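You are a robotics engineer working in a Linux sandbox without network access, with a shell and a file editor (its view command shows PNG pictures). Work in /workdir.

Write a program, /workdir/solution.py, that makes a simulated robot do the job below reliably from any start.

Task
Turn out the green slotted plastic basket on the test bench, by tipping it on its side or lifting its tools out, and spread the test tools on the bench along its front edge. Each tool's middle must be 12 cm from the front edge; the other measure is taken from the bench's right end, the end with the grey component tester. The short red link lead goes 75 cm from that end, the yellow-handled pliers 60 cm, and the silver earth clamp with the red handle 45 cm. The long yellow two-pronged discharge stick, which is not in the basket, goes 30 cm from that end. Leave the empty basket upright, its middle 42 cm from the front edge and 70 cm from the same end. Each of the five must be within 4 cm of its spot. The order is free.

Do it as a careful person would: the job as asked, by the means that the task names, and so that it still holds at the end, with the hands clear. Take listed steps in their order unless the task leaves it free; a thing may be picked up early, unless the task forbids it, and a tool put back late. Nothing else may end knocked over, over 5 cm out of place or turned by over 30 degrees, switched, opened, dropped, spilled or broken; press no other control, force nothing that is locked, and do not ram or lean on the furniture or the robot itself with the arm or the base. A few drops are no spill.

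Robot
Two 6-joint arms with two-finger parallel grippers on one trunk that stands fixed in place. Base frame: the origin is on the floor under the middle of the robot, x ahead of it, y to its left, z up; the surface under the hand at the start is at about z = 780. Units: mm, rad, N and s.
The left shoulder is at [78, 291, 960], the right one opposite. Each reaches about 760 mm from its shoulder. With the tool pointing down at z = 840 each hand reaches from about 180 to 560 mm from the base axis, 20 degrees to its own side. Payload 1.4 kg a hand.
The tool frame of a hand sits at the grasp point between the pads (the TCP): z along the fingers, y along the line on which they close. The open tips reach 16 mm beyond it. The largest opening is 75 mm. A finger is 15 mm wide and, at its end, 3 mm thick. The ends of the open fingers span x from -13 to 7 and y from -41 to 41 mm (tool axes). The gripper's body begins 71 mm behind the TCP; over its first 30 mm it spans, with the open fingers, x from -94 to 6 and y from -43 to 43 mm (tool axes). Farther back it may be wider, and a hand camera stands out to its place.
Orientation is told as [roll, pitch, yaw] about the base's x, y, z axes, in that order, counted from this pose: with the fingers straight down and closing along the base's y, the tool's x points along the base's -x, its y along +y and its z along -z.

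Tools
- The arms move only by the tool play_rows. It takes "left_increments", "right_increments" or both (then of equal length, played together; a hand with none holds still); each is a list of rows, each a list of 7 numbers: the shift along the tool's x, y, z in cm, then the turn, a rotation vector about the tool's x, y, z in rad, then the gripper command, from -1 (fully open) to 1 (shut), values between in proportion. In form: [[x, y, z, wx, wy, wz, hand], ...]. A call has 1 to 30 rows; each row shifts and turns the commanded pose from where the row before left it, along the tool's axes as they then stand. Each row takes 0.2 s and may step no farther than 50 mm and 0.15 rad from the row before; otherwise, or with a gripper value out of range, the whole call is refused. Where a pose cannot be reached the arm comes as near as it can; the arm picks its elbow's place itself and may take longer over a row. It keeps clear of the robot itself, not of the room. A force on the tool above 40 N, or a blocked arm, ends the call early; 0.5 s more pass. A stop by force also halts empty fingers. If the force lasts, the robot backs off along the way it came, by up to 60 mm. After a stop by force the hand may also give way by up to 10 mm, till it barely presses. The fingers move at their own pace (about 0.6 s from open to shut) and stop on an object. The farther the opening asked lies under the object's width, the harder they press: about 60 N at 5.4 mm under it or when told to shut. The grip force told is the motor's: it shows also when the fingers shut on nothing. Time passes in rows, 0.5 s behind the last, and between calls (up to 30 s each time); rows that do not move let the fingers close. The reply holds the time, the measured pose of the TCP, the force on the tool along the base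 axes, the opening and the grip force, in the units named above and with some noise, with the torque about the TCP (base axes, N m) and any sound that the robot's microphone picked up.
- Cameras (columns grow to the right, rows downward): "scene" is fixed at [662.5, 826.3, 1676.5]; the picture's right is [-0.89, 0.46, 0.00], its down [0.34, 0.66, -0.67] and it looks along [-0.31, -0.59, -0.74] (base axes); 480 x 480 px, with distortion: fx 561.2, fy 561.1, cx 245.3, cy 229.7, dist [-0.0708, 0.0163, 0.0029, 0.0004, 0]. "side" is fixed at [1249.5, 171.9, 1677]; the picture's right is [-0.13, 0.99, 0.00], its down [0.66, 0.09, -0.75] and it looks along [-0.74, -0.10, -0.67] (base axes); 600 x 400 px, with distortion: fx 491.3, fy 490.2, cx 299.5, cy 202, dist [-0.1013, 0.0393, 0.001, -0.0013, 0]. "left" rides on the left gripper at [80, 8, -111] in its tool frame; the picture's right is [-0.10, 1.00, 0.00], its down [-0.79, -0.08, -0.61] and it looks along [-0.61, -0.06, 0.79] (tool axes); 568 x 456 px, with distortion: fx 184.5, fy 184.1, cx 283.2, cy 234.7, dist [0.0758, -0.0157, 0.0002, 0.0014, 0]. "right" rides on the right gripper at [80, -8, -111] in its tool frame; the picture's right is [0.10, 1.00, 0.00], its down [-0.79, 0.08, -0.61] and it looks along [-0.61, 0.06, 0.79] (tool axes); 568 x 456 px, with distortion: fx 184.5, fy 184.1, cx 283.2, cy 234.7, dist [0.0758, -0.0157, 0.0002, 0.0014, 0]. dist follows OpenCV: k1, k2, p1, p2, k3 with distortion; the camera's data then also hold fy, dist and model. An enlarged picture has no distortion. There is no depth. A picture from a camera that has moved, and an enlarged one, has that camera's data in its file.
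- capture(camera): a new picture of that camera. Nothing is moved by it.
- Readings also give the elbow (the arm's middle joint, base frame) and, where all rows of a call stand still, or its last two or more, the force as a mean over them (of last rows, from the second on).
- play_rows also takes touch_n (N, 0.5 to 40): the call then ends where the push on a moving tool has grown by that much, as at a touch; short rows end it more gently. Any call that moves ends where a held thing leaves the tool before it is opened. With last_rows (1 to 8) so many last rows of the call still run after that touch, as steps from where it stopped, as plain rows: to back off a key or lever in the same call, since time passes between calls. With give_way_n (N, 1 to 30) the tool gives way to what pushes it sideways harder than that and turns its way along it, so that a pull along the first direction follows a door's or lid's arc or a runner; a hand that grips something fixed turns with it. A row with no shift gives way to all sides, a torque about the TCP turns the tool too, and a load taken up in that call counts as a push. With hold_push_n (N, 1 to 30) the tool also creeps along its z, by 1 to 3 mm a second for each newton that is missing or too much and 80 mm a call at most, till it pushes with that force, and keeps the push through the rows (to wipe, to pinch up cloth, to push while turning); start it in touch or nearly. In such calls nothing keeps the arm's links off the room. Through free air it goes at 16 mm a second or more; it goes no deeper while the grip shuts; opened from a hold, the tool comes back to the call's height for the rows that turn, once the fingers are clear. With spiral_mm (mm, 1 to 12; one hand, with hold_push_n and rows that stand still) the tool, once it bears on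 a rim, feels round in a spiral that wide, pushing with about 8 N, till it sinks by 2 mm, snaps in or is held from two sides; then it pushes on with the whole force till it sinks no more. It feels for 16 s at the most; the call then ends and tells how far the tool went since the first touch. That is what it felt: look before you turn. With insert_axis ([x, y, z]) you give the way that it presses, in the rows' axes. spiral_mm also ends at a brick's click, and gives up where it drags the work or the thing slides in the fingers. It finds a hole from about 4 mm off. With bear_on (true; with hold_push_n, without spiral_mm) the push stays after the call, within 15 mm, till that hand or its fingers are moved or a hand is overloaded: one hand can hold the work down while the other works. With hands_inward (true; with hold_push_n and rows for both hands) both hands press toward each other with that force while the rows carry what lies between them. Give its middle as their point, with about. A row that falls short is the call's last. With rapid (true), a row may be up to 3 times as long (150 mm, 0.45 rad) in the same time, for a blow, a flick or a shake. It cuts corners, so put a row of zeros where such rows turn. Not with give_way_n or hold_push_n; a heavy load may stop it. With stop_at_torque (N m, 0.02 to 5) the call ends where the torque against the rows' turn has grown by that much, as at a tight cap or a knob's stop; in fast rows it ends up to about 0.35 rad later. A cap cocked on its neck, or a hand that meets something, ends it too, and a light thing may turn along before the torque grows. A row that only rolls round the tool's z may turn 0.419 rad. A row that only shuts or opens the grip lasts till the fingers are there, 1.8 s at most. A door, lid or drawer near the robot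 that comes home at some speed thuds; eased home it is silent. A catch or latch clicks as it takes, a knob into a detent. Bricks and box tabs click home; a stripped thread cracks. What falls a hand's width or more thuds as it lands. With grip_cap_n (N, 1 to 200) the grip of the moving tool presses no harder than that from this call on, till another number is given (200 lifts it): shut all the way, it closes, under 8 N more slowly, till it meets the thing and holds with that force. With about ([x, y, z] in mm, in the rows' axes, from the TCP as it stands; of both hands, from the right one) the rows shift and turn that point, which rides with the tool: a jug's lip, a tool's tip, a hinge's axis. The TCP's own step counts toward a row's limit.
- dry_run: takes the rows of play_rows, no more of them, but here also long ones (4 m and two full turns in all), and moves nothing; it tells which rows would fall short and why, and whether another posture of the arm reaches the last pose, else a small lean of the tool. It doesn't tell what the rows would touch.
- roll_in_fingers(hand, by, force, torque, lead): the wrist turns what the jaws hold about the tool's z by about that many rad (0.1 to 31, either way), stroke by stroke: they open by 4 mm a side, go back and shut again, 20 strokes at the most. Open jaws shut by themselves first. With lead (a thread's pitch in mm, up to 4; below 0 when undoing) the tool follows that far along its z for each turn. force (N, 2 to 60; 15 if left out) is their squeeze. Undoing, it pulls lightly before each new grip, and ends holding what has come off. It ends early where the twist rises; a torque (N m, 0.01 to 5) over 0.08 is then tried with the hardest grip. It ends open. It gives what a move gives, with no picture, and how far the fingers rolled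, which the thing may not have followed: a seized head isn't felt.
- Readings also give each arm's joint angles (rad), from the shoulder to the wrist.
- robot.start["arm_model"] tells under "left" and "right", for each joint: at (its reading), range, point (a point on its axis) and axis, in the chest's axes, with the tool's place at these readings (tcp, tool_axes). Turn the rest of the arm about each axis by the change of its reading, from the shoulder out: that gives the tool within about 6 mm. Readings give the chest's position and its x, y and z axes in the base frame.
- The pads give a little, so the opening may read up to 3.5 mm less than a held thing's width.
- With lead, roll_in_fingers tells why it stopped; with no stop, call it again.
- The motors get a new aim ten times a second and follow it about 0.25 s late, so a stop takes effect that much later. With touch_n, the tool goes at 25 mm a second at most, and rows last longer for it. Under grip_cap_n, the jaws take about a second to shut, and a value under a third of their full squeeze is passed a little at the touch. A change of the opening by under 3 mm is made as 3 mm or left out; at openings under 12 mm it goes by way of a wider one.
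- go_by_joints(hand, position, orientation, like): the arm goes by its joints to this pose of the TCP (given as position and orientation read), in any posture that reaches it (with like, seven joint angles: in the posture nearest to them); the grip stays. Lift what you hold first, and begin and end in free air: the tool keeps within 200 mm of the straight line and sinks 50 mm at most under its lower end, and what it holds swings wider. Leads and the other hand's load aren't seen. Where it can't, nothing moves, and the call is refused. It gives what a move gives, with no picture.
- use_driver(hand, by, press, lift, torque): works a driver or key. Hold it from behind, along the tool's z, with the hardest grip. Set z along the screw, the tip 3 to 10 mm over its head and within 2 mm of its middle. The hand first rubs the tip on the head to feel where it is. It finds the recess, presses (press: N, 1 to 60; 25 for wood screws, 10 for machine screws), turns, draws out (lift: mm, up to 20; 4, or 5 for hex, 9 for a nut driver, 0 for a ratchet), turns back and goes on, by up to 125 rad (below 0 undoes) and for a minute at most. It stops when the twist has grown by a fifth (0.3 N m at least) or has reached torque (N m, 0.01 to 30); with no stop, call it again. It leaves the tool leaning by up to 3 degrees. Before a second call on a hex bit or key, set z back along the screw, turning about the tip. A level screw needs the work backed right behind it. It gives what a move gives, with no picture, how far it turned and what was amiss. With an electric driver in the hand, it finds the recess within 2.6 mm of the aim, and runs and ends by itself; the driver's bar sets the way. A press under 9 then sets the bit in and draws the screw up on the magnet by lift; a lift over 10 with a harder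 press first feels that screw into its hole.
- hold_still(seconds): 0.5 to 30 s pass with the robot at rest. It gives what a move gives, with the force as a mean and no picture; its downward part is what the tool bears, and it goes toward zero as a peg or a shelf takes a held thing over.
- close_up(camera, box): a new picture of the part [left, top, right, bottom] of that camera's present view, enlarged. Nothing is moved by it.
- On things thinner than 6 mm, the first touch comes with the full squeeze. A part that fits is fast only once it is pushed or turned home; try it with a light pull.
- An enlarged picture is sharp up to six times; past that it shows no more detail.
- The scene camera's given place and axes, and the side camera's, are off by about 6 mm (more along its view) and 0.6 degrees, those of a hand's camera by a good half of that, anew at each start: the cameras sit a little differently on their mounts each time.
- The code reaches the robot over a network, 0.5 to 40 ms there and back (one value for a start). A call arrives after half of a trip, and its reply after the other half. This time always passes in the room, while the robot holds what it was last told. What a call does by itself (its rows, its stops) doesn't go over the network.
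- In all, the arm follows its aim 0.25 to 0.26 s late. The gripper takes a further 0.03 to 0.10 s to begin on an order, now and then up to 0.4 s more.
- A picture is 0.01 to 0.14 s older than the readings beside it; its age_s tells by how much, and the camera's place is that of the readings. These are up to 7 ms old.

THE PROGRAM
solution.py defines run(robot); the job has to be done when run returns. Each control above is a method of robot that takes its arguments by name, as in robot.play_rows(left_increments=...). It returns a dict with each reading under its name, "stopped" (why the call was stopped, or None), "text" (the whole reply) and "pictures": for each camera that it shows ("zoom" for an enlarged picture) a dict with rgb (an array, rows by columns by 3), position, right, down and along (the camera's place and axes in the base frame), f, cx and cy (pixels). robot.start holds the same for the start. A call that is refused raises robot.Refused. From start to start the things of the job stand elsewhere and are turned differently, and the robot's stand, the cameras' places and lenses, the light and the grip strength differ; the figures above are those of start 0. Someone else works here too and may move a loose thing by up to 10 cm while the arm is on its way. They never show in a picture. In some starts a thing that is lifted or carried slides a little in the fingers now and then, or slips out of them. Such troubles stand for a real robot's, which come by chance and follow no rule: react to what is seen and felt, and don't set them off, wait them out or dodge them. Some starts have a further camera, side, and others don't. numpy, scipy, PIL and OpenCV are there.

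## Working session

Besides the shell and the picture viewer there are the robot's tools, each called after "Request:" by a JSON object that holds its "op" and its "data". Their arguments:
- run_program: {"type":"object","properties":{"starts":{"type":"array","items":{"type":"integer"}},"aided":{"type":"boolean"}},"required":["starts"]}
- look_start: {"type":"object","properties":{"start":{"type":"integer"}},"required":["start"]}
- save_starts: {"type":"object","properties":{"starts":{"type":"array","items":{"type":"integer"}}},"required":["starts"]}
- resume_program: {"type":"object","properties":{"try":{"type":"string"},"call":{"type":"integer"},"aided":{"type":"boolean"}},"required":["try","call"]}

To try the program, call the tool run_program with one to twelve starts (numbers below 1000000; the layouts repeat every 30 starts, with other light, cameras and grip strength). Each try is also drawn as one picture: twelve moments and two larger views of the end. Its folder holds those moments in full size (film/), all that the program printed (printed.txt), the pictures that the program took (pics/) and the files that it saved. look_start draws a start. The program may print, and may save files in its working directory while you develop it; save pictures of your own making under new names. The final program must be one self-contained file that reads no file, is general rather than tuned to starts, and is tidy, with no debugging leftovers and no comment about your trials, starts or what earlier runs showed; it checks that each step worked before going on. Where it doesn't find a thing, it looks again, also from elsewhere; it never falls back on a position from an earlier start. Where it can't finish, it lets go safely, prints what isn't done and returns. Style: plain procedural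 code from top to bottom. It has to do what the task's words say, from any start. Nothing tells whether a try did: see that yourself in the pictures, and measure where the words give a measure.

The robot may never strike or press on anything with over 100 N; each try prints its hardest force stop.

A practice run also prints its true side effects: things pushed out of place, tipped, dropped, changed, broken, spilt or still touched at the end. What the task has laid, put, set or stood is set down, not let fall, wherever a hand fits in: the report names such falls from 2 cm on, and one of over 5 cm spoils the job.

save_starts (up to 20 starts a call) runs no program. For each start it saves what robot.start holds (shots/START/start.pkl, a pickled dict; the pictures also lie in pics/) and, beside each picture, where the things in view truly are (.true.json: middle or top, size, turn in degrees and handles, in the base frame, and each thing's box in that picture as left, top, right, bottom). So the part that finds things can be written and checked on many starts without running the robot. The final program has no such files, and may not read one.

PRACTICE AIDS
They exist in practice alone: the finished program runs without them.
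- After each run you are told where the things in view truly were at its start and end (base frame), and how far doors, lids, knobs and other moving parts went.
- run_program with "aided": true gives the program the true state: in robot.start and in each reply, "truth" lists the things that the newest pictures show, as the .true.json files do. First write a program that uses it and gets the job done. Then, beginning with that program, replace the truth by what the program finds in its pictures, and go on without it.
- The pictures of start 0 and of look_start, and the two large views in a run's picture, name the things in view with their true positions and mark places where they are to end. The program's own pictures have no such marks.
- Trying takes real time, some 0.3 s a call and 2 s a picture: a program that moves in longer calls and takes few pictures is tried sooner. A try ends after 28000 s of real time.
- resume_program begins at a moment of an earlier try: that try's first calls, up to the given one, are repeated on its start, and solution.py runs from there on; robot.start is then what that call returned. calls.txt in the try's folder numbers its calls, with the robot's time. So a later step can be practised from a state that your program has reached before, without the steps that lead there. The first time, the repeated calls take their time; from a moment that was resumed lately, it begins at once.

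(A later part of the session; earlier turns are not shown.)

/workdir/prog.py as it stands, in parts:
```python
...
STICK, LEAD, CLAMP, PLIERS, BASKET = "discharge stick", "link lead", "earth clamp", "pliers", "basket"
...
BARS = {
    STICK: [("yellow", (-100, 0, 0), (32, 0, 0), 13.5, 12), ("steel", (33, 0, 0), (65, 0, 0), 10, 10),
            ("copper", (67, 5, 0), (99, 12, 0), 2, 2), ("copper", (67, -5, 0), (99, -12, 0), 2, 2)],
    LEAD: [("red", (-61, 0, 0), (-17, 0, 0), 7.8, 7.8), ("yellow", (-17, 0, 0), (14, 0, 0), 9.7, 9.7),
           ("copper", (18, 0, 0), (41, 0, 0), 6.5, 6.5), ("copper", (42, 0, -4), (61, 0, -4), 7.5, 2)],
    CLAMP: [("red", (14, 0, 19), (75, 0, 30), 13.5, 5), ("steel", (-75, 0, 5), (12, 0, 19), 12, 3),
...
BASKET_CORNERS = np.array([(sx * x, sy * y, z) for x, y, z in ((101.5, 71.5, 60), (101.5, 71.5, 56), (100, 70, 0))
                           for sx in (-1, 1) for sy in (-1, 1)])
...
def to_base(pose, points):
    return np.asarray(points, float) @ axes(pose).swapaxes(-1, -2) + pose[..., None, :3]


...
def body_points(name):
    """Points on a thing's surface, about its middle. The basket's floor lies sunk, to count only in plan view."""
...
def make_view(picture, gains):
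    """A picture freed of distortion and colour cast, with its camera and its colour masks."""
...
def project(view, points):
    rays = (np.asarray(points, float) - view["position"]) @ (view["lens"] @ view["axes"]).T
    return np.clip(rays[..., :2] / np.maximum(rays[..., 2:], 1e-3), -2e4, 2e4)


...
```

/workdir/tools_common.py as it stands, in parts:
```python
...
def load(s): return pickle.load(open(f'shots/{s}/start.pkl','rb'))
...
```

Request:
{"op": "run_program", "data": {"starts": [0], "aided": true}}

```text
start 0: the program ran to its end; ended at 397 s after 246 calls; force stops 0; side effects: none; picture: runs/004_start0/film.png
truly, at the start (base frame, mm): link lead middle [503.0, 119.0, 814.0], turned -2.0 degrees; test bench front strip top [330.0, 60.0, 780.0], turned -90.0 degrees; pliers middle [512.0, 117.0, 791.0], turned -90.0 degrees; earth clamp middle [460.0, 118.0, 794.0], turned -90.0 degrees; discharge stick middle [466.0, -221.0, 792.0], turned -94.0 degrees; mesh basket middle [500.0, 118.0, 810.0], turned -90.0 degrees; test bench top [620.0, 0.0, 780.0], turned -90.0 degrees; earth clamp jaw middle [460.0, 118.0, 809.0], turned to -0.0 degrees (shut 0.0, open 17.0); fuse middle [590.0, -102.0, 787.0], turned -80.0 degrees; fuse middle [585.0, -182.0, 787.0], turned -98.0 degrees; relay middle [600.0, -282.0, 791.0], turned -90.0 degrees
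truly, at the end (base frame, mm): link lead middle [317.0, 244.0, 788.0], turned 0.0 degrees; test bench front strip top [330.0, 60.0, 780.0], turned -90.0 degrees; pliers middle [328.0, 114.0, 788.0], turned -176.0 degrees; earth clamp middle [337.0, -44.0, 791.0], turned -176.0 degrees; discharge stick middle [321.0, -207.0, 792.0], turned -1.0 degrees; mesh basket middle [632.0, 198.0, 810.0], turned -86.0 degrees; test bench top [620.0, 0.0, 780.0], turned -90.0 degrees; terminal block middle [290.0, 650.0, 792.0], turned -65.0 degrees; test probe middle [304.0, 824.0, 787.0], turned -85.0 degrees; test probe middle [364.0, 824.0, 787.0], turned -85.0 degrees; scope probe middle [468.0, 745.0, 787.0], turned -82.0 degrees
truly, parts that move: earth clamp jaw turns from 0 (shut) to 17 (open) degrees: -0 at the start, -0 to -0 on the way, -0 at the end; component tester test button slides from 0 (shut) to 4 (open) mm: -0 at the start, -0 to -0 on the way, -0 at the end
#232 left (568 186 839 | 90 1 -2) lag [8.4 1.  9. ] F [2.7, 0.3, 3.0] open 2.4
     go#233 left (570 186 839 | 90 1 -3) lag [10.1  0.7 13.4] F [9.2, -0.9, 4.6] open 2.4
     go#234 left (564 187 843 | 90 1 -1) lag [4.1 2.  5.6] F [0.4, 0.1, 0.6] open 2.4
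  lower#234 to 803 touched True (564 187 843 | 90 1 -1)
     go#235 left (564 187 843 | 90 1 -1) lag [3.8 1.3 5.1] F [-4.4, 1.1, 0.3] open 26.2
  deliver#235 basket OK
     go#236 left (566 188 916 | 90 1 -6) lag [ 6.5  2.2 -4.5] F [3.7, -0.8, -1.4] open 26.2
     go#237 left (130 562 985 | 75 1 -1) lag [ 0.3  2.3 -4.7] F [0.6, 3.7, 0.6] open 74.8
    find basket (480, 480) ('(636 192 780 | -86 0 0)', array([ 0., -0., -0.])) true ([632.0, 198.0, 810.0], -86.0, 0)
    find basket (480, 480) ('(635 194 780 | -86 0 0)', array([ 0.  , -0.  , -0.02])) true ([632.0, 198.0, 810.0], -86.0, 0)
    find discharge stick far(480, 480) ('(245 -214 792 | 180 0 0)', 0.69) true ([321.0, -207.0, 792.0], -1.0, 0) 0.9s
    find discharge stick far(480, 480) ('(319 -213 792 | -1 0 0)', 0.64) true ([321.0, -207.0, 792.0], -1.0, 0) 0.8s
    find link lead far(480, 480) ('(316 239 790 | -0 0 0)', 0.67) true ([317.0, 244.0, 788.0], 0.0, 0) 0.5s
    find link lead far(480, 480) ('(317 240 790 | 0 0 0)', 0.48) true ([317.0, 244.0, 788.0], 0.0, 0) 0.5s
    find link lead far(480, 480) ('(316 239 790 | -0 0 0)', 0.68) true ([317.0, 244.0, 788.0], 0.0, 0) 0.5s
    find link lead far(480, 480) ('(317 240 790 | 0 0 0)', 0.5) true ([317.0, 244.0, 788.0], 0.0, 0) 0.6s
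    find link lead far(400, 600) ('(310 237 790 | 0 0 0)', 0.67) true ([317.0, 244.0, 788.0], 0.0, 0) 0.5s
    find link lead far(396, 600) ('(313 238 790 | -1 0 0)', 0.55) true ([317.0, 244.0, 788.0], 0.0, 0) 0.5s
    find earth clamp far(480, 480) ('(336 -50 791 | 185 0 0)', 0.8) true ([337.0, -44.0, 791.0], -176.0, 0) 0.9s
    find earth clamp far(480, 480) ('(338 -48 791 | 184 0 0)', 0.73) true ([337.0, -44.0, 791.0], -176.0, 0) 1.0s
    find pliers far(480, 480) ('(328 100 788 | 185 0 0)', 0.87) true ([328.0, 114.0, 788.0], -176.0, 1) 1.0s
    find pliers far(480, 480) ('(330 101 788 | 185 0 0)', 0.82) true ([328.0, 114.0, 788.0], -176.0, 1) 1.0s
survey #246 t=388 ['basket', 'discharge stick', 'link lead', 'earth clamp', 'pliers'] clutter 401 {'discharge stick': 8, 'link lead': 14, 'earth clamp': 16, 'pliers': 11, 'basket': 12}
discharge stick 8.200455251285986
link lead 13.807634975564836
earth clamp 16.103899644897844
pliers 10.785464054837025
basket 11.8431900874995
```

View /workdir/runs/004_start0/film.png

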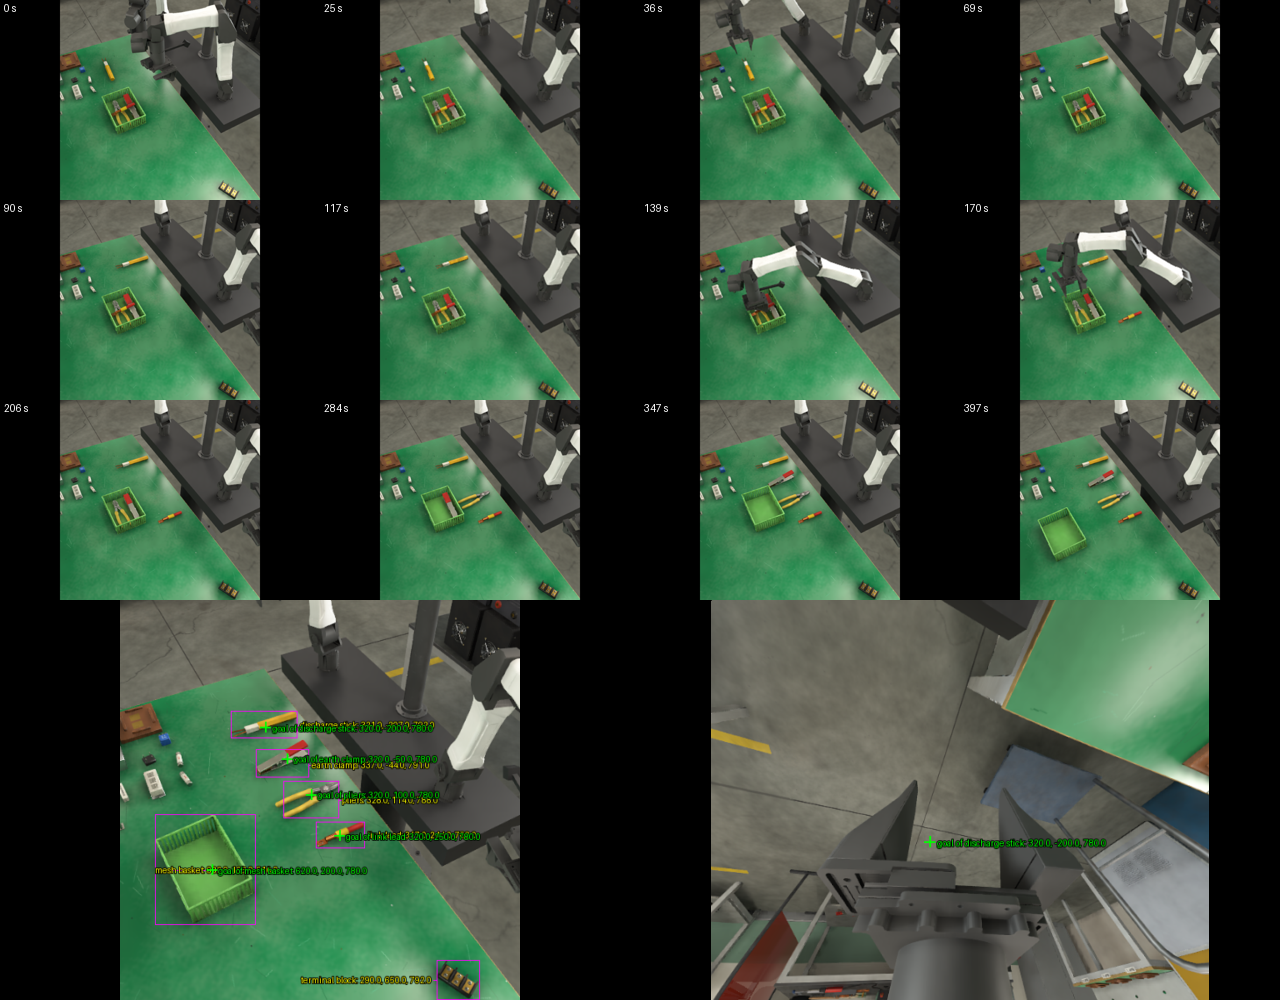

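```bash
cd /workdir; grep -v "far(" runs/004_start0/printed.txt | cut -c1-190 | sed 's/array//; s/  */ /g' | head -150
```

```text
mounts {'scene': ([0., 0., 0.]), 'side': array([0., 0., 0.]), 'left': array([-0.15, -1.58, 0. ]), 'right': array([1.88, 0.19, 1.45])}
 go#1 left (131 561 988 | 75 0 0) lag [ 1.1 0.9 -2. ] F [0.5, 2.2, 0.6] open 75.1
 go#2 right (131 -563 989 | -75 0 -0) lag [ 1.3 -3.3 -0.9] F [0.4, 1.0, -1.5] open 75.1
 find basket (480, 480) ('(502 123 780 | 90 0 0)', ([-0., 0., -0.])) true ([500.0, 118.0, 810.0], -90.0, 0)
 find basket (480, 480) ('(502 124 780 | 90 0 0)', ([-0., 0., -0.])) true ([500.0, 118.0, 810.0], -90.0, 0)
 find basket (400, 600) ('(497 111 780 | 90 0 0)', ([0., 0., 0.])) true ([500.0, 118.0, 810.0], -90.0, 0)
 find basket (396, 600) ('(499 112 780 | 90 0 0)', ([ 0. , -0. , -0.01])) true ([500.0, 118.0, 810.0], -90.0, 0)
 go#7 left (501 124 941 | -21 -12 0) lag [-0.7 -0.1 6.3] F [-0.2, -0.9, 0.8] open 75.1
 find basket (456, 568) ('(502 112 780 | 86 0 0)', ([ 0.04, 0.04, -5.28])) true ([500.0, 118.0, 810.0], -90.0, 0)
 find earth clamp near ('(463 113 788 | 265 0 0)', 0.76) true ([460.0, 118.0, 794.0], -90.0, 0) 1.7s
 find discharge stick near ('(511 97 791 | 269 -2 0)', -0.01) true ([466.0, -221.0, 792.0], -94.0, 0) 1.3s
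 find link lead near ('(510 109 800 | -7 8 0)', 0.7) true ([503.0, 119.0, 814.0], -2.0, 15) 0.7s
 find pliers near ('(523 108 790 | 269 4 0)', 0.79) true ([512.0, 117.0, 791.0], -90.0, 1) 1.4s
 go#9 left (129 562 989 | 74 0 0) lag [-1.3 1.5 -0.8] F [1.5, 4.2, 0.7] open 75.1
 find basket (480, 480) ('(502 123 780 | 90 0 0)', ([ 0., 0., -0.])) true ([500.0, 118.0, 810.0], -90.0, 0)
 find basket (480, 480) ('(502 124 780 | 90 0 0)', ([-0., 0., -0.])) true ([500.0, 118.0, 810.0], -90.0, 0)
 find basket (400, 600) ('(497 111 780 | 90 0 0)', ([0., 0., 0.])) true ([500.0, 118.0, 810.0], -90.0, 0)
 find basket (396, 600) ('(499 112 780 | 90 0 0)', ([ 0. , -0. , -0.01])) true ([500.0, 118.0, 810.0], -90.0, 0)
aligned ['scene', 'side'] {'scene': ([ 0.51, -11.8 , 0. ]), 'side': array([ 3.29, -0.08, 0. ]), 'left': array([-0.15, -1.58, 0. ]), 'right': array([1.88, 0.19, 1.45])}
spots {'discharge stick': ([ 326. , -208.84]), 'link lead': array([326. , 241.16]), 'earth clamp': array([326. , -58.84]), 'pliers': array([326. , 91.16]), 'basket': array([626. ,
 find basket (480, 480) ('(503 111 780 | 90 0 0)', ([-0., 0., -0.])) true ([500.0, 118.0, 810.0], -90.0, 0)
 find basket (480, 480) ('(502 112 780 | 90 0 0)', ([-0., 0., -0.])) true ([500.0, 118.0, 810.0], -90.0, 0)
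survey #17 t=25 ['basket', 'discharge stick'] clutter 384 {'discharge stick': 144, 'link lead': 9999, 'earth clamp': 9999, 'pliers': 9999, 'basket': 144}
 plan discharge stick ('right', 'grasp', '(470 -218 796 | 266 0 0)', 'open', np.float64(64.0), 'cost 1.7 total 1.7', 'thing', '(326 -209 792 | 0 0 0)', 'release', '(316 -209 796 | 0 0 0)') 
 go#18 right (467 -219 922 | -94 0 -0) lag [-2.3 -0.6 1.8] F [-3.6, -0.6, -0.6] open 75.1
 find discharge stick near ('(464 -224 789 | 267 -0 0)', 0.7) true ([466.0, -221.0, 792.0], -94.0, 0) 0.9s
 plan discharge stick ('right', 'grasp', '(465 -214 793 | 267 0 0)', 'open', np.float64(64.0), 'cost 1.7 total 1.7', 'thing', '(326 -209 792 | 0 0 0)', 'release', '(316 -209 796 | 0 0 0)') 
 go#20 right (467 -214 869 | -93 0 1) lag [ 2. -0.2 5.5] F [0.9, 0.0, 1.3] open 63.9
 go#21 right (465 -214 844 | -93 0 -0) lag [ 2.1 -0.3 5.7] F [0.8, -1.1, 1.7] open 63.9
 find discharge stick near ('(465 -221 788 | 267 -1 0)', 0.67) true ([466.0, -221.0, 792.0], -94.0, 0) 1.1s
 go#23 right (465 -210 833 | -93 0 -0) lag [2.1 1. 5.9] F [0.9, -0.3, 1.8] open 63.9
 go#24 right (466 -211 823 | -93 0 -0) lag [2.6 0.8 5.6] F [3.3, 0.3, 0.8] open 63.9
 go#25 right (464 -211 806 | -93 0 0) lag [1.6 0.9 6.2] F [-0.5, -0.8, 2.3] open 63.9
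 go#26 right (466 -212 797 | -93 0 0) lag [1.8 0.4 5.9] F [-0.1, 0.1, 2.3] open 63.9
 go#27 right (466 -211 794 | -93 0 0) lag [2.2 1. 7.9] F [-3.8, -1.6, 4.5] open 63.9
 go#28 right (466 -212 794 | -93 0 0) lag [ 2.5 0.2 12.7] F [-2.2, -1.1, 6.1] open 63.9
 go#29 right (466 -212 794 | -93 0 0) lag [2.1 0.3 1.6] F [-3.2, -0.3, -0.2] open 63.9
 lower#29 to 779 touched True (466 -212 794 | -93 0 0)
 go#30 right (465 -212 794 | -93 0 0) lag [1.4 0.3 1.7] F [1.5, 0.4, 1.4] open 23.5
 take#30 discharge stick OK opening 23.5 at (465 -212 794 | -93 0 0) wanted (465 -211 793 | 267 0 0)
 way z [823, 823, 823, 823, 823, 823, 823, 823, 824, 824, 824, 824, 824, 824, 824, 824, 824, 824, 825, 825, 825, 825, 825, 825, 825, 825, 825, 825] 0.5s
 go#31 right (460 -212 814 | -93 -0 -1) lag [-4.8 -0.5 -9.7] F [-3.4, -0.8, -2.7] open 23.5
 go#32 right (317 -211 823 | -1 0 -0) lag [ 0.7 -2.6 -2.7] F [4.2, 1.3, -1.1] open 23.5
 go#33 right (319 -208 817 | 0 -1 0) lag [ 4.1 -1.7 2.5] F [-0.1, 0.1, 1.7] open 23.5
 go#34 right (318 -207 812 | 0 -1 0) lag [ 3.2 -1.1 2. ] F [2.3, 0.6, -0.6] open 23.5
 go#35 right (318 -208 807 | 0 -1 0) lag [ 3. -1.2 2.3] F [0.7, -0.1, 1.2] open 23.5
 go#36 right (317 -208 801 | 0 -0 0) lag [ 2. -1.6 1.6] F [-2.6, -1.3, 1.5] open 23.5
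 go#37 right (318 -208 799 | 0 -1 0) lag [ 2.3 -1.3 4.4] F [0.2, -1.0, 2.7] open 23.5
 go#38 right (315 -207 798 | 0 0 1) lag [-0.2 -0.7 8. ] F [-1.9, -1.9, 5.5] open 23.5
 go#39 right (313 -207 795 | 0 1 1) lag [-2.1 -0.8 10.5] F [0.0, -0.2, 7.6] open 23.5
 go#40 right (313 -207 795 | 0 1 1) lag [-2.1 -0.8 15.3] F [0.5, 0.0, 10.6] open 23.5
 go#41 right (313 -207 796 | 0 1 1) lag [-2.1 -0.8 1.6] F [1.0, -0.1, 1.0] open 23.5
 lower#41 to 771 touched True (313 -207 796 | 0 1 1)
 go#42 right (314 -201 797 | 1 1 2) lag [-1. 5.4 2.7] F [1.6, 1.2, 2.3] open 48.3
 deliver#42 discharge stick OK
 go#43 right (312 -206 916 | 1 1 1) lag [-3.1 -0. -3.9] F [-0.3, -0.8, -2.7] open 48.3
 go#44 right (131 -559 988 | -75 0 -0) lag [ 1.1 1.1 -1.6] F [-1.1, 2.2, -0.9] open 75.1
 find basket (480, 480) ('(503 111 780 | 90 0 0)', ([ 0., 0., -0.])) true ([500.0, 118.0, 810.0], -90.0, 0)
 find basket (480, 480) ('(502 112 780 | 90 0 0)', ([-0., 0., -0.])) true ([500.0, 118.0, 810.0], -90.0, 0)
survey #47 t=69 ['basket', 'discharge stick'] clutter 389 {'discharge stick': 8, 'link lead': 9999, 'earth clamp': 9999, 'pliers': 9999, 'basket': 144}
 plan link lead ('left', 'grasp', '(485 110 809 | -3 0 0)', 'open', np.float64(44.0), 'cost 8.8 total 8.8', 'thing', '(326 241 790 | 0 0 0)', 'release', '(300 241 795 | 0 -8 0)') 0.4s
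 go#48 left (485 111 925 | -3 -7 -2) lag [0.3 0.5 4.6] F [-9.2, 3.9, -2.2] open 75.1
 find basket (456, 568) ('(501 108 780 | 86 0 0)', ([ 0.03, 0.04, -3.93])) true ([500.0, 118.0, 810.0], -90.0, 0)
 find earth clamp near ('(462 110 788 | 266 -0 0)', 0.72) true ([460.0, 118.0, 794.0], -90.0, 0) 1.3s
 find link lead near ('(512 107 796 | 352 8 0)', 0.7) true ([503.0, 119.0, 814.0], -2.0, 15) 0.6s
 find pliers near ('(522 106 791 | 269 3 0)', 0.76) true ([512.0, 117.0, 791.0], -90.0, 1) 1.2s
 plan link lead ('left', 'grasp', '(484 110 805 | 352 -17 6)', 'open', np.float64(44.0), 'cost 11.5 total 13.0', 'thing', '(326 241 790 | 315 0 0)', 'release', '(306 261 795 | 315 -25 0)') 
 go#50 left (463 106 883 | -7 -20 4) lag [ 2.4 -1.5 8.6] F [1.3, 1.1, 2.0] open 43.9
 go#51 left (466 109 853 | -7 -19 5) lag [ 0.9 -1.5 6. ] F [-2.7, 1.0, 1.2] open 43.9
 find link lead near ('(531 105 794 | 351 7 0)', 0.49) true ([503.0, 119.0, 814.0], -2.0, 15) 0.7s
 take#52 link lead FAILED opening 43.9 at (466 109 853 | -7 -19 5) wanted (484 110 809 | 353 -19 4)
 go#53 left (464 109 914 | -8 -18 5) lag [-1.6 -0.8 -6. ] F [2.4, -1.9, -1.1] open 43.9
 go#54 left (130 562 988 | 75 0 0) lag [ 0.4 1.7 -1.9] F [2.2, 3.6, 0.9] open 75.1
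 find basket (480, 480) ('(503 111 780 | 90 0 0)', ([-0., 0., -0.])) true ([500.0, 118.0, 810.0], -90.0, 0)
 find basket (480, 480) ('(502 112 780 | 90 0 0)', ([-0., 0., -0.])) true ([500.0, 118.0, 810.0], -90.0, 0)
survey #57 t=90 ['basket', 'discharge stick'] clutter 387 {'discharge stick': 8, 'link lead': 9999, 'earth clamp': 9999, 'pliers': 9999, 'basket': 144}
 plan link lead ('left', 'grasp', '(486 113 805 | 356 -17 6)', 'open', np.float64(44.0), 'cost 11.5 total 13.0', 'thing', '(326 241 790 | 315 0 0)', 'release', '(306 261 795 | 315 -25 0)') 
 go#58 left (486 114 924 | -4 -7 -2) lag [0.7 0.9 4.2] F [-12.2, 5.7, -2.8] open 75.1
 find basket (456, 568) ('(502 110 780 | 86 0 0)', ([ 0.03, 0.03, -3.78])) true ([500.0, 118.0, 810.0], -90.0, 0)
 find earth clamp near ('(462 111 789 | 266 0 0)', 0.71) true ([460.0, 118.0, 794.0], -90.0, 0) 1.5s
 find link lead near ('(513 108 793 | 353 4 0)', 0.67) true ([503.0, 119.0, 814.0], -2.0, 15) 0.7s
 find pliers near ('(522 107 791 | 269 4 0)', 0.77) true ([512.0, 117.0, 791.0], -90.0, 1) 1.3s
 plan link lead ('left', 'grasp', '(512 108 799 | 353 -9 0)', 'open', np.float64(56.0), 'cost 12.6 total 12.6', 'thing', '(326 241 790 | 0 0 0)', 'release', '(324 241 795 | 0 -13 0)') 0.2s
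 go#60 left (498 112 865 | -6 -10 -2) lag [-1.6 0.5 -6.7] F [7.1, -2.3, 1.2] open 56.1
 go#61 left (506 110 860 | -6 -12 -2) lag [ 1.3 -0.2 1.6] F [8.1, -2.8, 0.5] open 56.1
 find link lead near ('(514 110 799 | 353 6 0)', 0.67) true ([503.0, 119.0, 814.0], -2.0, 15) 0.7s
 go#63 left (506 111 848 | -7 -12 -2) lag [ 2.1 -0.9 7.7] F [4.8, -2.8, 2.9] open 56.1
 go#64 left (505 111 828 | -7 -10 -1) lag [ 0.1 -1.2 3.4] F [-4.9, 2.2, 0.8] open 56.1
 go#65 left (512 110 818 | -7 -11 -2) lag [ 2. -2. 6.4] F [0.8, -1.1, 0.8] open 56.1
 go#66 left (513 109 813 | -7 -11 -2) lag [ 2.9 -3.2 12.4] F [-10.3, 4.6, 2.3] open 56.1
 go#67 left (513 109 812 | -7 -11 -2) lag [ 3. -3.3 17.1] F [-8.3, 2.2, 4.7] open 56.1
 go#68 left (510 111 816 | -7 -10 -1) lag [-0. -1.4 4.7] F [-6.2, 2.7, -1.3] open 56.1
 lower#68 to 789 touched True (510 111 816 | -7 -10 -1)
 take#68 link lead FAILED opening 56.1 at (510 111 816 | -7 -10 -1) wanted (513 110 803 | 353 -11 -2)
 go#69 left (506 112 916 | -7 -12 -2) lag [-0.3 -0.7 -4.2] F [-4.6, 1.6, -3.1] open 56.1
 go#70 left (133 564 989 | 75 0 0) lag [ 2.6 3.7 -1.3] F [1.4, 4.1, 1.4] open 75.1
 find basket (480, 480) ('(503 111 780 | 90 0 0)', ([ 0., 0., -0.])) true ([500.0, 118.0, 810.0], -90.0, 0)
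 find basket (480, 480) ('(502 112 780 | 90 0 0)', ([-0., 0., -0.])) true ([500.0, 118.0, 810.0], -90.0, 0)
survey #73 t=117 ['basket', 'discharge stick'] clutter 387 {'discharge stick': 8, 'link lead': 9999, 'earth clamp': 9999, 'pliers': 9999, 'basket': 144}
 plan link lead ('left', 'grasp', '(513 114 805 | 356 -9 -6)', 'open', np.float64(56.0), 'cost 9.9 total 9.9', 'thing', '(326 241 790 | 0 0 0)', 'release', '(324 241 795 | 0 -15 0)') 0.3s
 go#74 left (513 114 913 | -3 -12 -4) lag [-0.6 0.2 -6.8] F [7.1, -2.5, 1.6] open 75.1
 find basket (456, 568) ('(501 112 780 | 86 0 0)', ([ 0.03, 0.05, -6.08])) true ([500.0, 118.0, 810.0], -90.0, 0)
 find earth clamp near ('(462 113 788 | 266 0 0)', 0.75) true ([460.0, 118.0, 794.0], -90.0, 0) 1.5s
 find link lead near ('(510 111 800 | 353 6 0)', 0.71) true ([503.0, 119.0, 814.0], -2.0, 15) 0.6s
 find pliers near ('(522 108 790 | 269 3 0)', 0.79) true ([512.0, 117.0, 791.0], -90.0, 1) 1.3s
 plan link lead ('left', 'grasp', '(485 113 809 | 353 0 6)', 'open', np.float64(56.0), 'cost 8.0 total 8.0', 'thing', '(326 241 790 | 0 0 0)', 'release', '(300 241 795 | 0 -6 0)') 0.3s
 go#76 left (479 107 892 | -7 -6 3) lag [-1.1 -1.1 7. ] F [-4.7, 1.9, 0.8] open 56.1
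 go#77 left (482 109 860 | -7 -3 4) lag [-0.4 -1.6 2.4] F [-4.1, 2.2, -0.2] open 56.1
 find link lead near ('(510 110 797 | 352 8 0)', 0.65) true ([503.0, 119.0, 814.0], -2.0, 15) 0.8s
 go#79 left (482 109 856 | -7 -3 5) lag [-0.9 -2. 3.3] F [1.7, -1.3, 1.0] open 56.1
 go#80 left (484 110 846 | -8 -3 5) lag [ 0.2 -2.6 4.3] F [8.4, -4.3, 2.1] open 56.1
 go#81 left (484 110 825 | -8 -3 5) lag [-0.3 -3.7 2.8] F [1.5, -1.8, 1.7] open 56.1
 go#82 left (485 113 820 | -8 -3 4) lag [ 0. -2.8 3.5] F [-5.7, 2.1, 0.7] open 56.1
 go#83 left (487 112 819 | -8 -3 4) lag [ 1.6 -4. 7.5] F [-1.8, 0.0, 0.8] open 56.1
 go#84 left (487 112 813 | -8 -3 4) lag [ 1.5 -3.5 5.6] F [4.8, -3.3, 1.5] open 56.1
 lower#84 to 815 touched False (487 112 813 | -8 -3 4)
 go#85 left (487 113 812 | -8 -3 5) lag [ 1.5 -2.4 4.4] F [1.4, 0.1, 0.4] open 15.3
 take#85 link lead OK opening 15.3 at (487 113 812 | -8 -3 5) wanted (485 112 815 | 352 -3 4)
 way z [888, 887, 886, 885, 884, 883, 882, 881, 880, 879, 878, 877, 826, 825] 0.2s
 go#86 left (478 115 883 | -8 -6 4) lag [ -1.3 1.5 -11.5] F [-3.6, 2.0, -4.0] open 15.3
 go#87 left (298 240 828 | 0 -8 -1) lag [-2.1 -1.1 -3.5] F [6.1, -1.2, -1.6] open 15.3
 go#88 left (300 241 814 | 0 -7 -1) lag [-2. -1.5 -1.4] F [-3.8, 0.2, 0.1] open 15.3
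 go#89 left (302 240 811 | 0 -7 -1) lag [ 0.1 -1.7 0.6] F [-1.8, 0.0, 0.5] open 15.3
 go#90 left (303 240 807 | 0 -8 -1) lag [ 1.2 -2.1 1.9] F [-0.4, -0.4, 1.5] open 15.3
 go#91 left (304 240 801 | 0 -7 -1) lag [ 1.3 -2. 0.9] F [-1.0, -1.1, 1.6] open 15.3
 go#92 left (303 240 798 | 0 -8 -1) lag [ 1. -1.8 2.6] F [-0.9, -0.5, 2.7] open 15.3
 go#93 left (303 240 797 | 0 -8 -1) lag [ 1. -2. 7.1] F [-1.3, 0.8, 7.2] open 15.3
 go#94 left (303 240 797 | -0 -8 -1) lag [ 0.9 -2.2 11.7] F [-3.5, 0.5, 12.9] open 15.3
 go#95 left (303 240 798 | 0 -8 -1) lag [ 0.8 -2. 1.8] F [-0.7, 0.0, 2.9] open 15.3
 lower#95 to 770 touched True (303 240 798 | 0 -8 -1)
 go#96 left (305 244 798 | -0 -8 -0) lag [2.5 1.6 2.6] F [-0.4, 2.2, 3.3] open 40.1
 deliver#96 link lead OK
 go#97 left (297 244 915 | -0 -7 0) lag [-1. 2. -4.7] F [-3.3, -0.1, -2.6] open 40.1
 go#98 left (130 560 988 | 75 -0 0) lag [-0.5 -0.2 -2.1] F [-0.1, -2.9, -1.1] open 75.1
 find basket (480, 480) ('(502 110 780 | 90 0 0)', ([-0., 0., -0.])) true ([500.0, 117.0, 810.0], -90.0, 0)
 find basket (480, 480) ('(502 111 780 | 90 0 0)', ([-0., 0., -0.])) true ([500.0, 117.0, 810.0], -90.0, 0)
survey #105 t=157 ['basket', 'discharge stick', 'link lead'] clutter 391 {'discharge stick': 8, 'link lead': 14, 'earth clamp': 9999, 'pliers': 9999, 'basket': 145}
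 plan pliers ('left', 'grasp', '(526 68 795 | 272 -17 0)', 'open', np.float64(40.0), 'cost 5.1 total 5.1', 'thing', '(326 91 788 | 0 0 0)', 'release', '(367 91 796 | 0 -20 0)') 0.5s
 go#107 left (525 68 912 | -88 -8 13) lag [-0.7 -0. -8.3] F [7.4, -3.7, 1.2] open 75.1
 find basket (456, 568) ('(507 108 780 | 86 0 0)', ([ 0.05, 0.05, -9.21])) true ([500.0, 117.0, 810.0], -90.0, 0)
 find earth clamp near ('(464 107 788 | 266 0 0)', 0.92) true ([459.0, 117.0, 794.0], -90.0, 0) 1.2s
 find pliers near ('(527 104 790 | 267 3 0)', 0.89) true ([512.0, 116.0, 791.0], -90.0, 1) 1.2s
 plan pliers ('left', 'grasp', '(523 61 796 | 447 9 -6)', 'open', np.float64(48.0), 'cost 3.4 total 3.4', 'thing', '(326 91 788 | 180 0 0)', 'release', '(284 91 796 | 360 12 0)') 0.3s
 go#110 left (522 62 911 | 86 2 -5) lag [-0.9 0.5 -9.3] F [7.2, -2.6, 0.9] open 75.1
 find basket (456, 568) ('(502 109 780 | 86 0 0)', ([ 0.06, 0.02, -9.43])) true ([500.0, 117.0, 810.0], -90.0, 0)
 find earth clamp near ('(461 112 789 | 267 -1 0)', 0.74) true ([459.0, 117.0, 794.0], -90.0, 0) 1.1s
 find pliers near ('(522 105 798 | 266 -3 0)', 0.86) true ([512.0, 116.0, 791.0], -90.0, 1) 1.2s
 plan pliers ('left', 'grasp', '(518 61 808 | 446 0 -6)', 'open', np.float64(60.0), 'cost 2.4 total 3.1', 'thing', '(326 91 788 | 180 0 0)', 'release', '(282 91 796 | 360 -3 0)') 0.3s
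 go#112 left (510 66 883 | 86 3 -7) lag [ 0.3 0.1 -3.6] F [6.1, -2.3, 1.4] open 59.8
 go#113 left (513 65 868 | 86 4 -8) lag [ 0.7 0.5 -2.3] F [6.2, -3.1, -0.5] open 59.8
```

```bash
cd /workdir; cat > logview.py <<'E'
import pickle,sys
from prog import *
def getview(s):
    im=cv2.imdecode(s['png'],1).astype(np.float32)/200
    pic=dict(rgb=im*255,f=s['lens'][0,0],fy=s['lens'][1,1],cx=s['lens'][0,2],cy=s['lens'][1,2],position=s['position'],right=s['axes'][0],down=s['axes'][1],along=s['axes'][2])
    blur=cv2.GaussianBlur; cv2.GaussianBlur=lambda a,*k:a
    v=make_view(pic,np.ones(3,np.float32)); cv2.GaussianBlur=blur
    v['seen']=np.unpackbits(s['seen'])[:im.shape[0]*im.shape[1]].reshape(im.shape[:2]).astype(bool)
    return v
def draw(v,name,pose,size=380,half=None):
    pts=project(v,to_base(pose,body_points(name))); c=(pts.min(0)+pts.max(0))/2; half=half or (pts.max(0)-pts.min(0)).max()/2+12
    k=size/2/half; M=np.array([[k,0,size/2-k*c[0]],[0,k,size/2-k*c[1]]])
    im=cv2.warpAffine((np.clip(v['image'],0,1)**0.8*255*(0.6+0.4*v['seen'][...,None])).astype(np.uint8),M,(size,size),flags=cv2.INTER_CUBIC)
    if name==BASKET: bars=[project(v,to_base(pose,BASKET_CORNERS))]
    else: bars=[project(v,to_base(pose,[np.add(e,(0,w*np.cos(t),h*np.sin(t))) for e in (a,b) for t in np.arange(12)*np.pi/6])) for _,a,b,w,h in BARS[name]]
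    for p in bars: cv2.polylines(im,[cv2.convexHull(np.rint((p@M[:,:2].T+M[:,2])*8).astype(np.int32))],True,(0,200,255),1,cv2.LINE_AA,3)
    return im
def sheet(ims,cols=4,path='v/a.png'):
    while len(ims)%cols: ims.append(np.zeros_like(ims[0]))
    cv2.imwrite(path,np.vstack([np.hstack(ims[i:i+cols]) for i in range(0,len(ims),cols)])[...,::-1])
def log(run): 
    import glob; return pickle.load(open(glob.glob(f'runs/{int(run):03d}_*/log.pkl')[0],'rb'))
E
cat > t10.py <<'E'
from logview import *
L=log(4); ims=[]
for e in L:
    if e[0]=='tool' and e[6] and e[6][1]>0.45:
        _,n,name,low,high,near,r,tr,s=e
        if (not near and n>238 and s['lens'][0,0]>700) or (near and n in (8,49,52,62,108,114,19,22)) and not (n in(8,49) and name!=LEAD):
            im=draw(getview(s),name,r[0]); cv2.putText(im,'%d %.2f z%.0f'%(n,r[1],r[0][2]),(3,14),0,0.5,(255,255,255)); ims.append(im)
sheet(ims[:16])
E
python3 t10.py;  grep -v "far(" runs/004_start0/printed.txt | cut -c1-190 | sed 's/array//; s/  */ /g' | tail -n +151 | grep -v "go#\|find basket (4[80]0\|find basket (396"
```

```text
 find pliers near ('(520 106 797 | 266 -2 0)', 0.87) true ([512.0, 116.0, 791.0], -90.0, 1) 1.2s
 lower#118 to 817 touched False (511 64 818 | 86 3 -6)
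 take#120 pliers FAILED opening 59.8 at (514 63 819 | 86 3 -7) wanted (516 62 817 | 446 3 -7)
survey #126 t=206 ['basket', 'discharge stick', 'link lead'] clutter 393 {'discharge stick': 8, 'link lead': 10, 'earth clamp': 9999, 'pliers': 9999, 'basket': 145}
 plan pliers ('left', 'grasp', '(518 67 807 | 449 9 -6)', 'open', np.float64(60.0), 'cost 2.8 total 3.1', 'thing', '(326 91 788 | 180 0 0)', 'release', '(283 91 796 | 360 6 0)') 0.5s
 find basket (456, 568) ('(502 106 780 | 86 0 0)', ([ 0.02, -0.01, -13.69])) true ([500.0, 117.0, 810.0], -90.0, 0)
 find earth clamp near ('(463 110 789 | 265 0 0)', 0.72) true ([459.0, 117.0, 794.0], -90.0, 0) 1.0s
 find pliers near ('(524 104 791 | 266 -1 0)', 0.78) true ([512.0, 116.0, 791.0], -90.0, 1) 1.1s
 plan pliers ('left', 'grasp', '(520 60 800 | 446 0 -6)', 'open', np.float64(60.0), 'cost 2.9 total 3.7', 'thing', '(318 91 788 | 180 0 0)', 'release', '(274 91 796 | 360 -1 0)') 0.4s
 find pliers near ('(521 100 791 | 265 -6 0)', 0.87) true ([512.0, 116.0, 791.0], -90.0, 1) 1.4s
 lower#139 to 800 touched True (515 56 807 | 85 1 -5)
 take#140 pliers OK opening 23.1 at (515 56 807 | 85 1 -5) wanted (516 56 814 | 445 1 -5)
 way z [890, 889, 889, 889, 889, 889, 889, 888, 888, 888, 888, 888, 888, 887, 887, 887, 887, 887, 887, 886, 886, 886, 886, 886, 876, 855] 0.3s
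 lower#149 to 771 touched True (274 91 804 | -0 -2 -1)
 deliver#150 pliers OK
survey #158 t=253 ['basket', 'discharge stick', 'link lead', 'pliers'] clutter 394 {'discharge stick': 8, 'link lead': 10, 'earth clamp': 9999, 'pliers': 11, 'basket': 145}
 plan earth clamp ('left', 'grasp', '(464 84 812 | 448 0 11)', 'open', np.float64(44.0), 'cost 8.9 total 8.9', 'thing', '(326 -59 791 | 180 0 0)', 'release', '(298 -59 815 | 360 0 0)') 0.5s
 find basket (456, 568) ('(492 103 780 | 86 0 0)', ([ 0.03, 0.08, -10.09])) true ([500.0, 117.0, 810.0], -90.0, 0)
 find earth clamp near ('(453 107 790 | 266 -2 0)', 0.89) true ([459.0, 117.0, 794.0], -90.0, 0) 1.1s
 plan earth clamp ('left', 'grasp', '(452 79 815 | 446 0 6)', 'open', np.float64(44.0), 'cost 8.3 total 8.3', 'thing', '(326 -59 791 | 180 0 0)', 'release', '(298 -59 815 | 360 -2 0)') 0.4s
 find earth clamp near ('(452 103 788 | 266 -0 0)', 0.74) true ([459.0, 117.0, 794.0], -90.0, 0) 1.1s
 lower#169 to 825 touched True (442 82 862 | 87 3 -4)
 take#169 earth clamp FAILED opening 43.9 at (442 82 862 | 87 3 -4) wanted (451 76 825 | 446 2 1)
survey #179 t=284 ['basket', 'discharge stick', 'link lead', 'pliers'] clutter 391 {'discharge stick': 8, 'link lead': 14, 'earth clamp': 9999, 'pliers': 11, 'basket': 150}
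 plan earth clamp ('left', 'grasp', '(466 71 812 | 269 -9 -11)', 'open', np.float64(44.0), 'cost 9.0 total 9.0', 'thing', '(326 -59 791 | 0 0 0)', 'release', '(353 -59 815 | 0 -8 0)') 0.5s
 find basket (456, 568) ('(504 91 780 | 85 0 0)', ([ 0.06, 0.06, -4.45])) true ([502.0, 106.0, 810.0], -91.0, 0)
 find earth clamp near ('(464 92 788 | 266 0 0)', 0.92) true ([462.0, 107.0, 794.0], -91.0, 0) 1.2s
 plan earth clamp ('left', 'grasp', '(463 64 812 | 446 0 11)', 'open', np.float64(44.0), 'cost 9.0 total 9.0', 'thing', '(326 -59 791 | 180 0 0)', 'release', '(298 -59 815 | 360 0 0)') 0.4s
 find basket (456, 568) ('(497 91 780 | 85 0 0)', ([ 0.03, 0.06, -11.52])) true ([502.0, 106.0, 810.0], -91.0, 0)
 find earth clamp near ('(459 96 788 | 265 -0 0)', 0.78) true ([462.0, 107.0, 794.0], -91.0, 0) 1.1s
 plan earth clamp ('left', 'grasp', '(458 68 812 | 445 0 11)', 'open', np.float64(44.0), 'cost 8.3 total 8.3', 'thing', '(326 -59 791 | 180 0 0)', 'release', '(298 -59 815 | 360 -0 0)') 0.4
 find earth clamp near ('(456 95 787 | 267 -0 0)', 0.67) true ([462.0, 107.0, 794.0], -91.0, 0) 1.1s
 lower#194 to 824 touched False (460 65 825 | 86 4 0)
 take#195 earth clamp OK opening 23.5 at (458 65 822 | 86 4 1) wanted (456 67 824 | 446 2 8)
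 way z [902, 902, 902, 902, 902, 902, 903, 903, 903, 903, 903, 903, 903, 903, 903, 903, 904, 904, 904, 904, 904, 904, 894, 884, 844, 844] 0.4s
 lower#206 to 790 touched True (299 -61 818 | -0 -1 -1)
 deliver#207 earth clamp OK
survey #216 t=347 ['basket', 'discharge stick', 'link lead', 'earth clamp', 'pliers'] clutter 397 {'discharge stick': 8, 'link lead': 10, 'earth clamp': 16, 'pliers': 11, 'basket': 152}
 plan basket ('left', 'grasp', '(434 102 828 | 89 9 0)', 'open', np.int64(42), 'cost 2.4 total 2.4', 'thing', '(626 187 780 | 90 0 0)', 'release', '(558 188 828 | 90 9 0)') 0.6s
 find basket (456, 568) ('(494 90 780 | 84 0 0)', ([ 0.04, 0.04, -11.07])) true ([499.0, 106.0, 810.0], -91.0, 0)
 plan basket ('left', 'grasp', '(426 96 828 | 84 0 0)', 'open', np.int64(42), 'cost 2.2 total 2.2', 'thing', '(626 187 780 | 90 0 0)', 'release', '(558 187 828 | 90 0 0)') 0.4s
 lower#225 to 839 touched False (426 97 840 | 85 2 -3)
 take#226 basket OK opening 2.4 at (426 97 839 | 84 2 -3) wanted (426 96 839 | 84 2 -2)
 way z [858, 858, 858, 858, 858, 858, 858, 858, 858, 858] 0.2s
 lower#234 to 803 touched True (564 187 843 | 90 1 -1)
 deliver#235 basket OK
survey #246 t=388 ['basket', 'discharge stick', 'link lead', 'earth clamp', 'pliers'] clutter 401 {'discharge stick': 8, 'link lead': 14, 'earth clamp': 16, 'pliers': 11, 'basket': 12}
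discharge stick 8.200455251285986
link lead 13.807634975564836
earth clamp 16.103899644897844
pliers 10.785464054837025
basket 11.8431900874995
```

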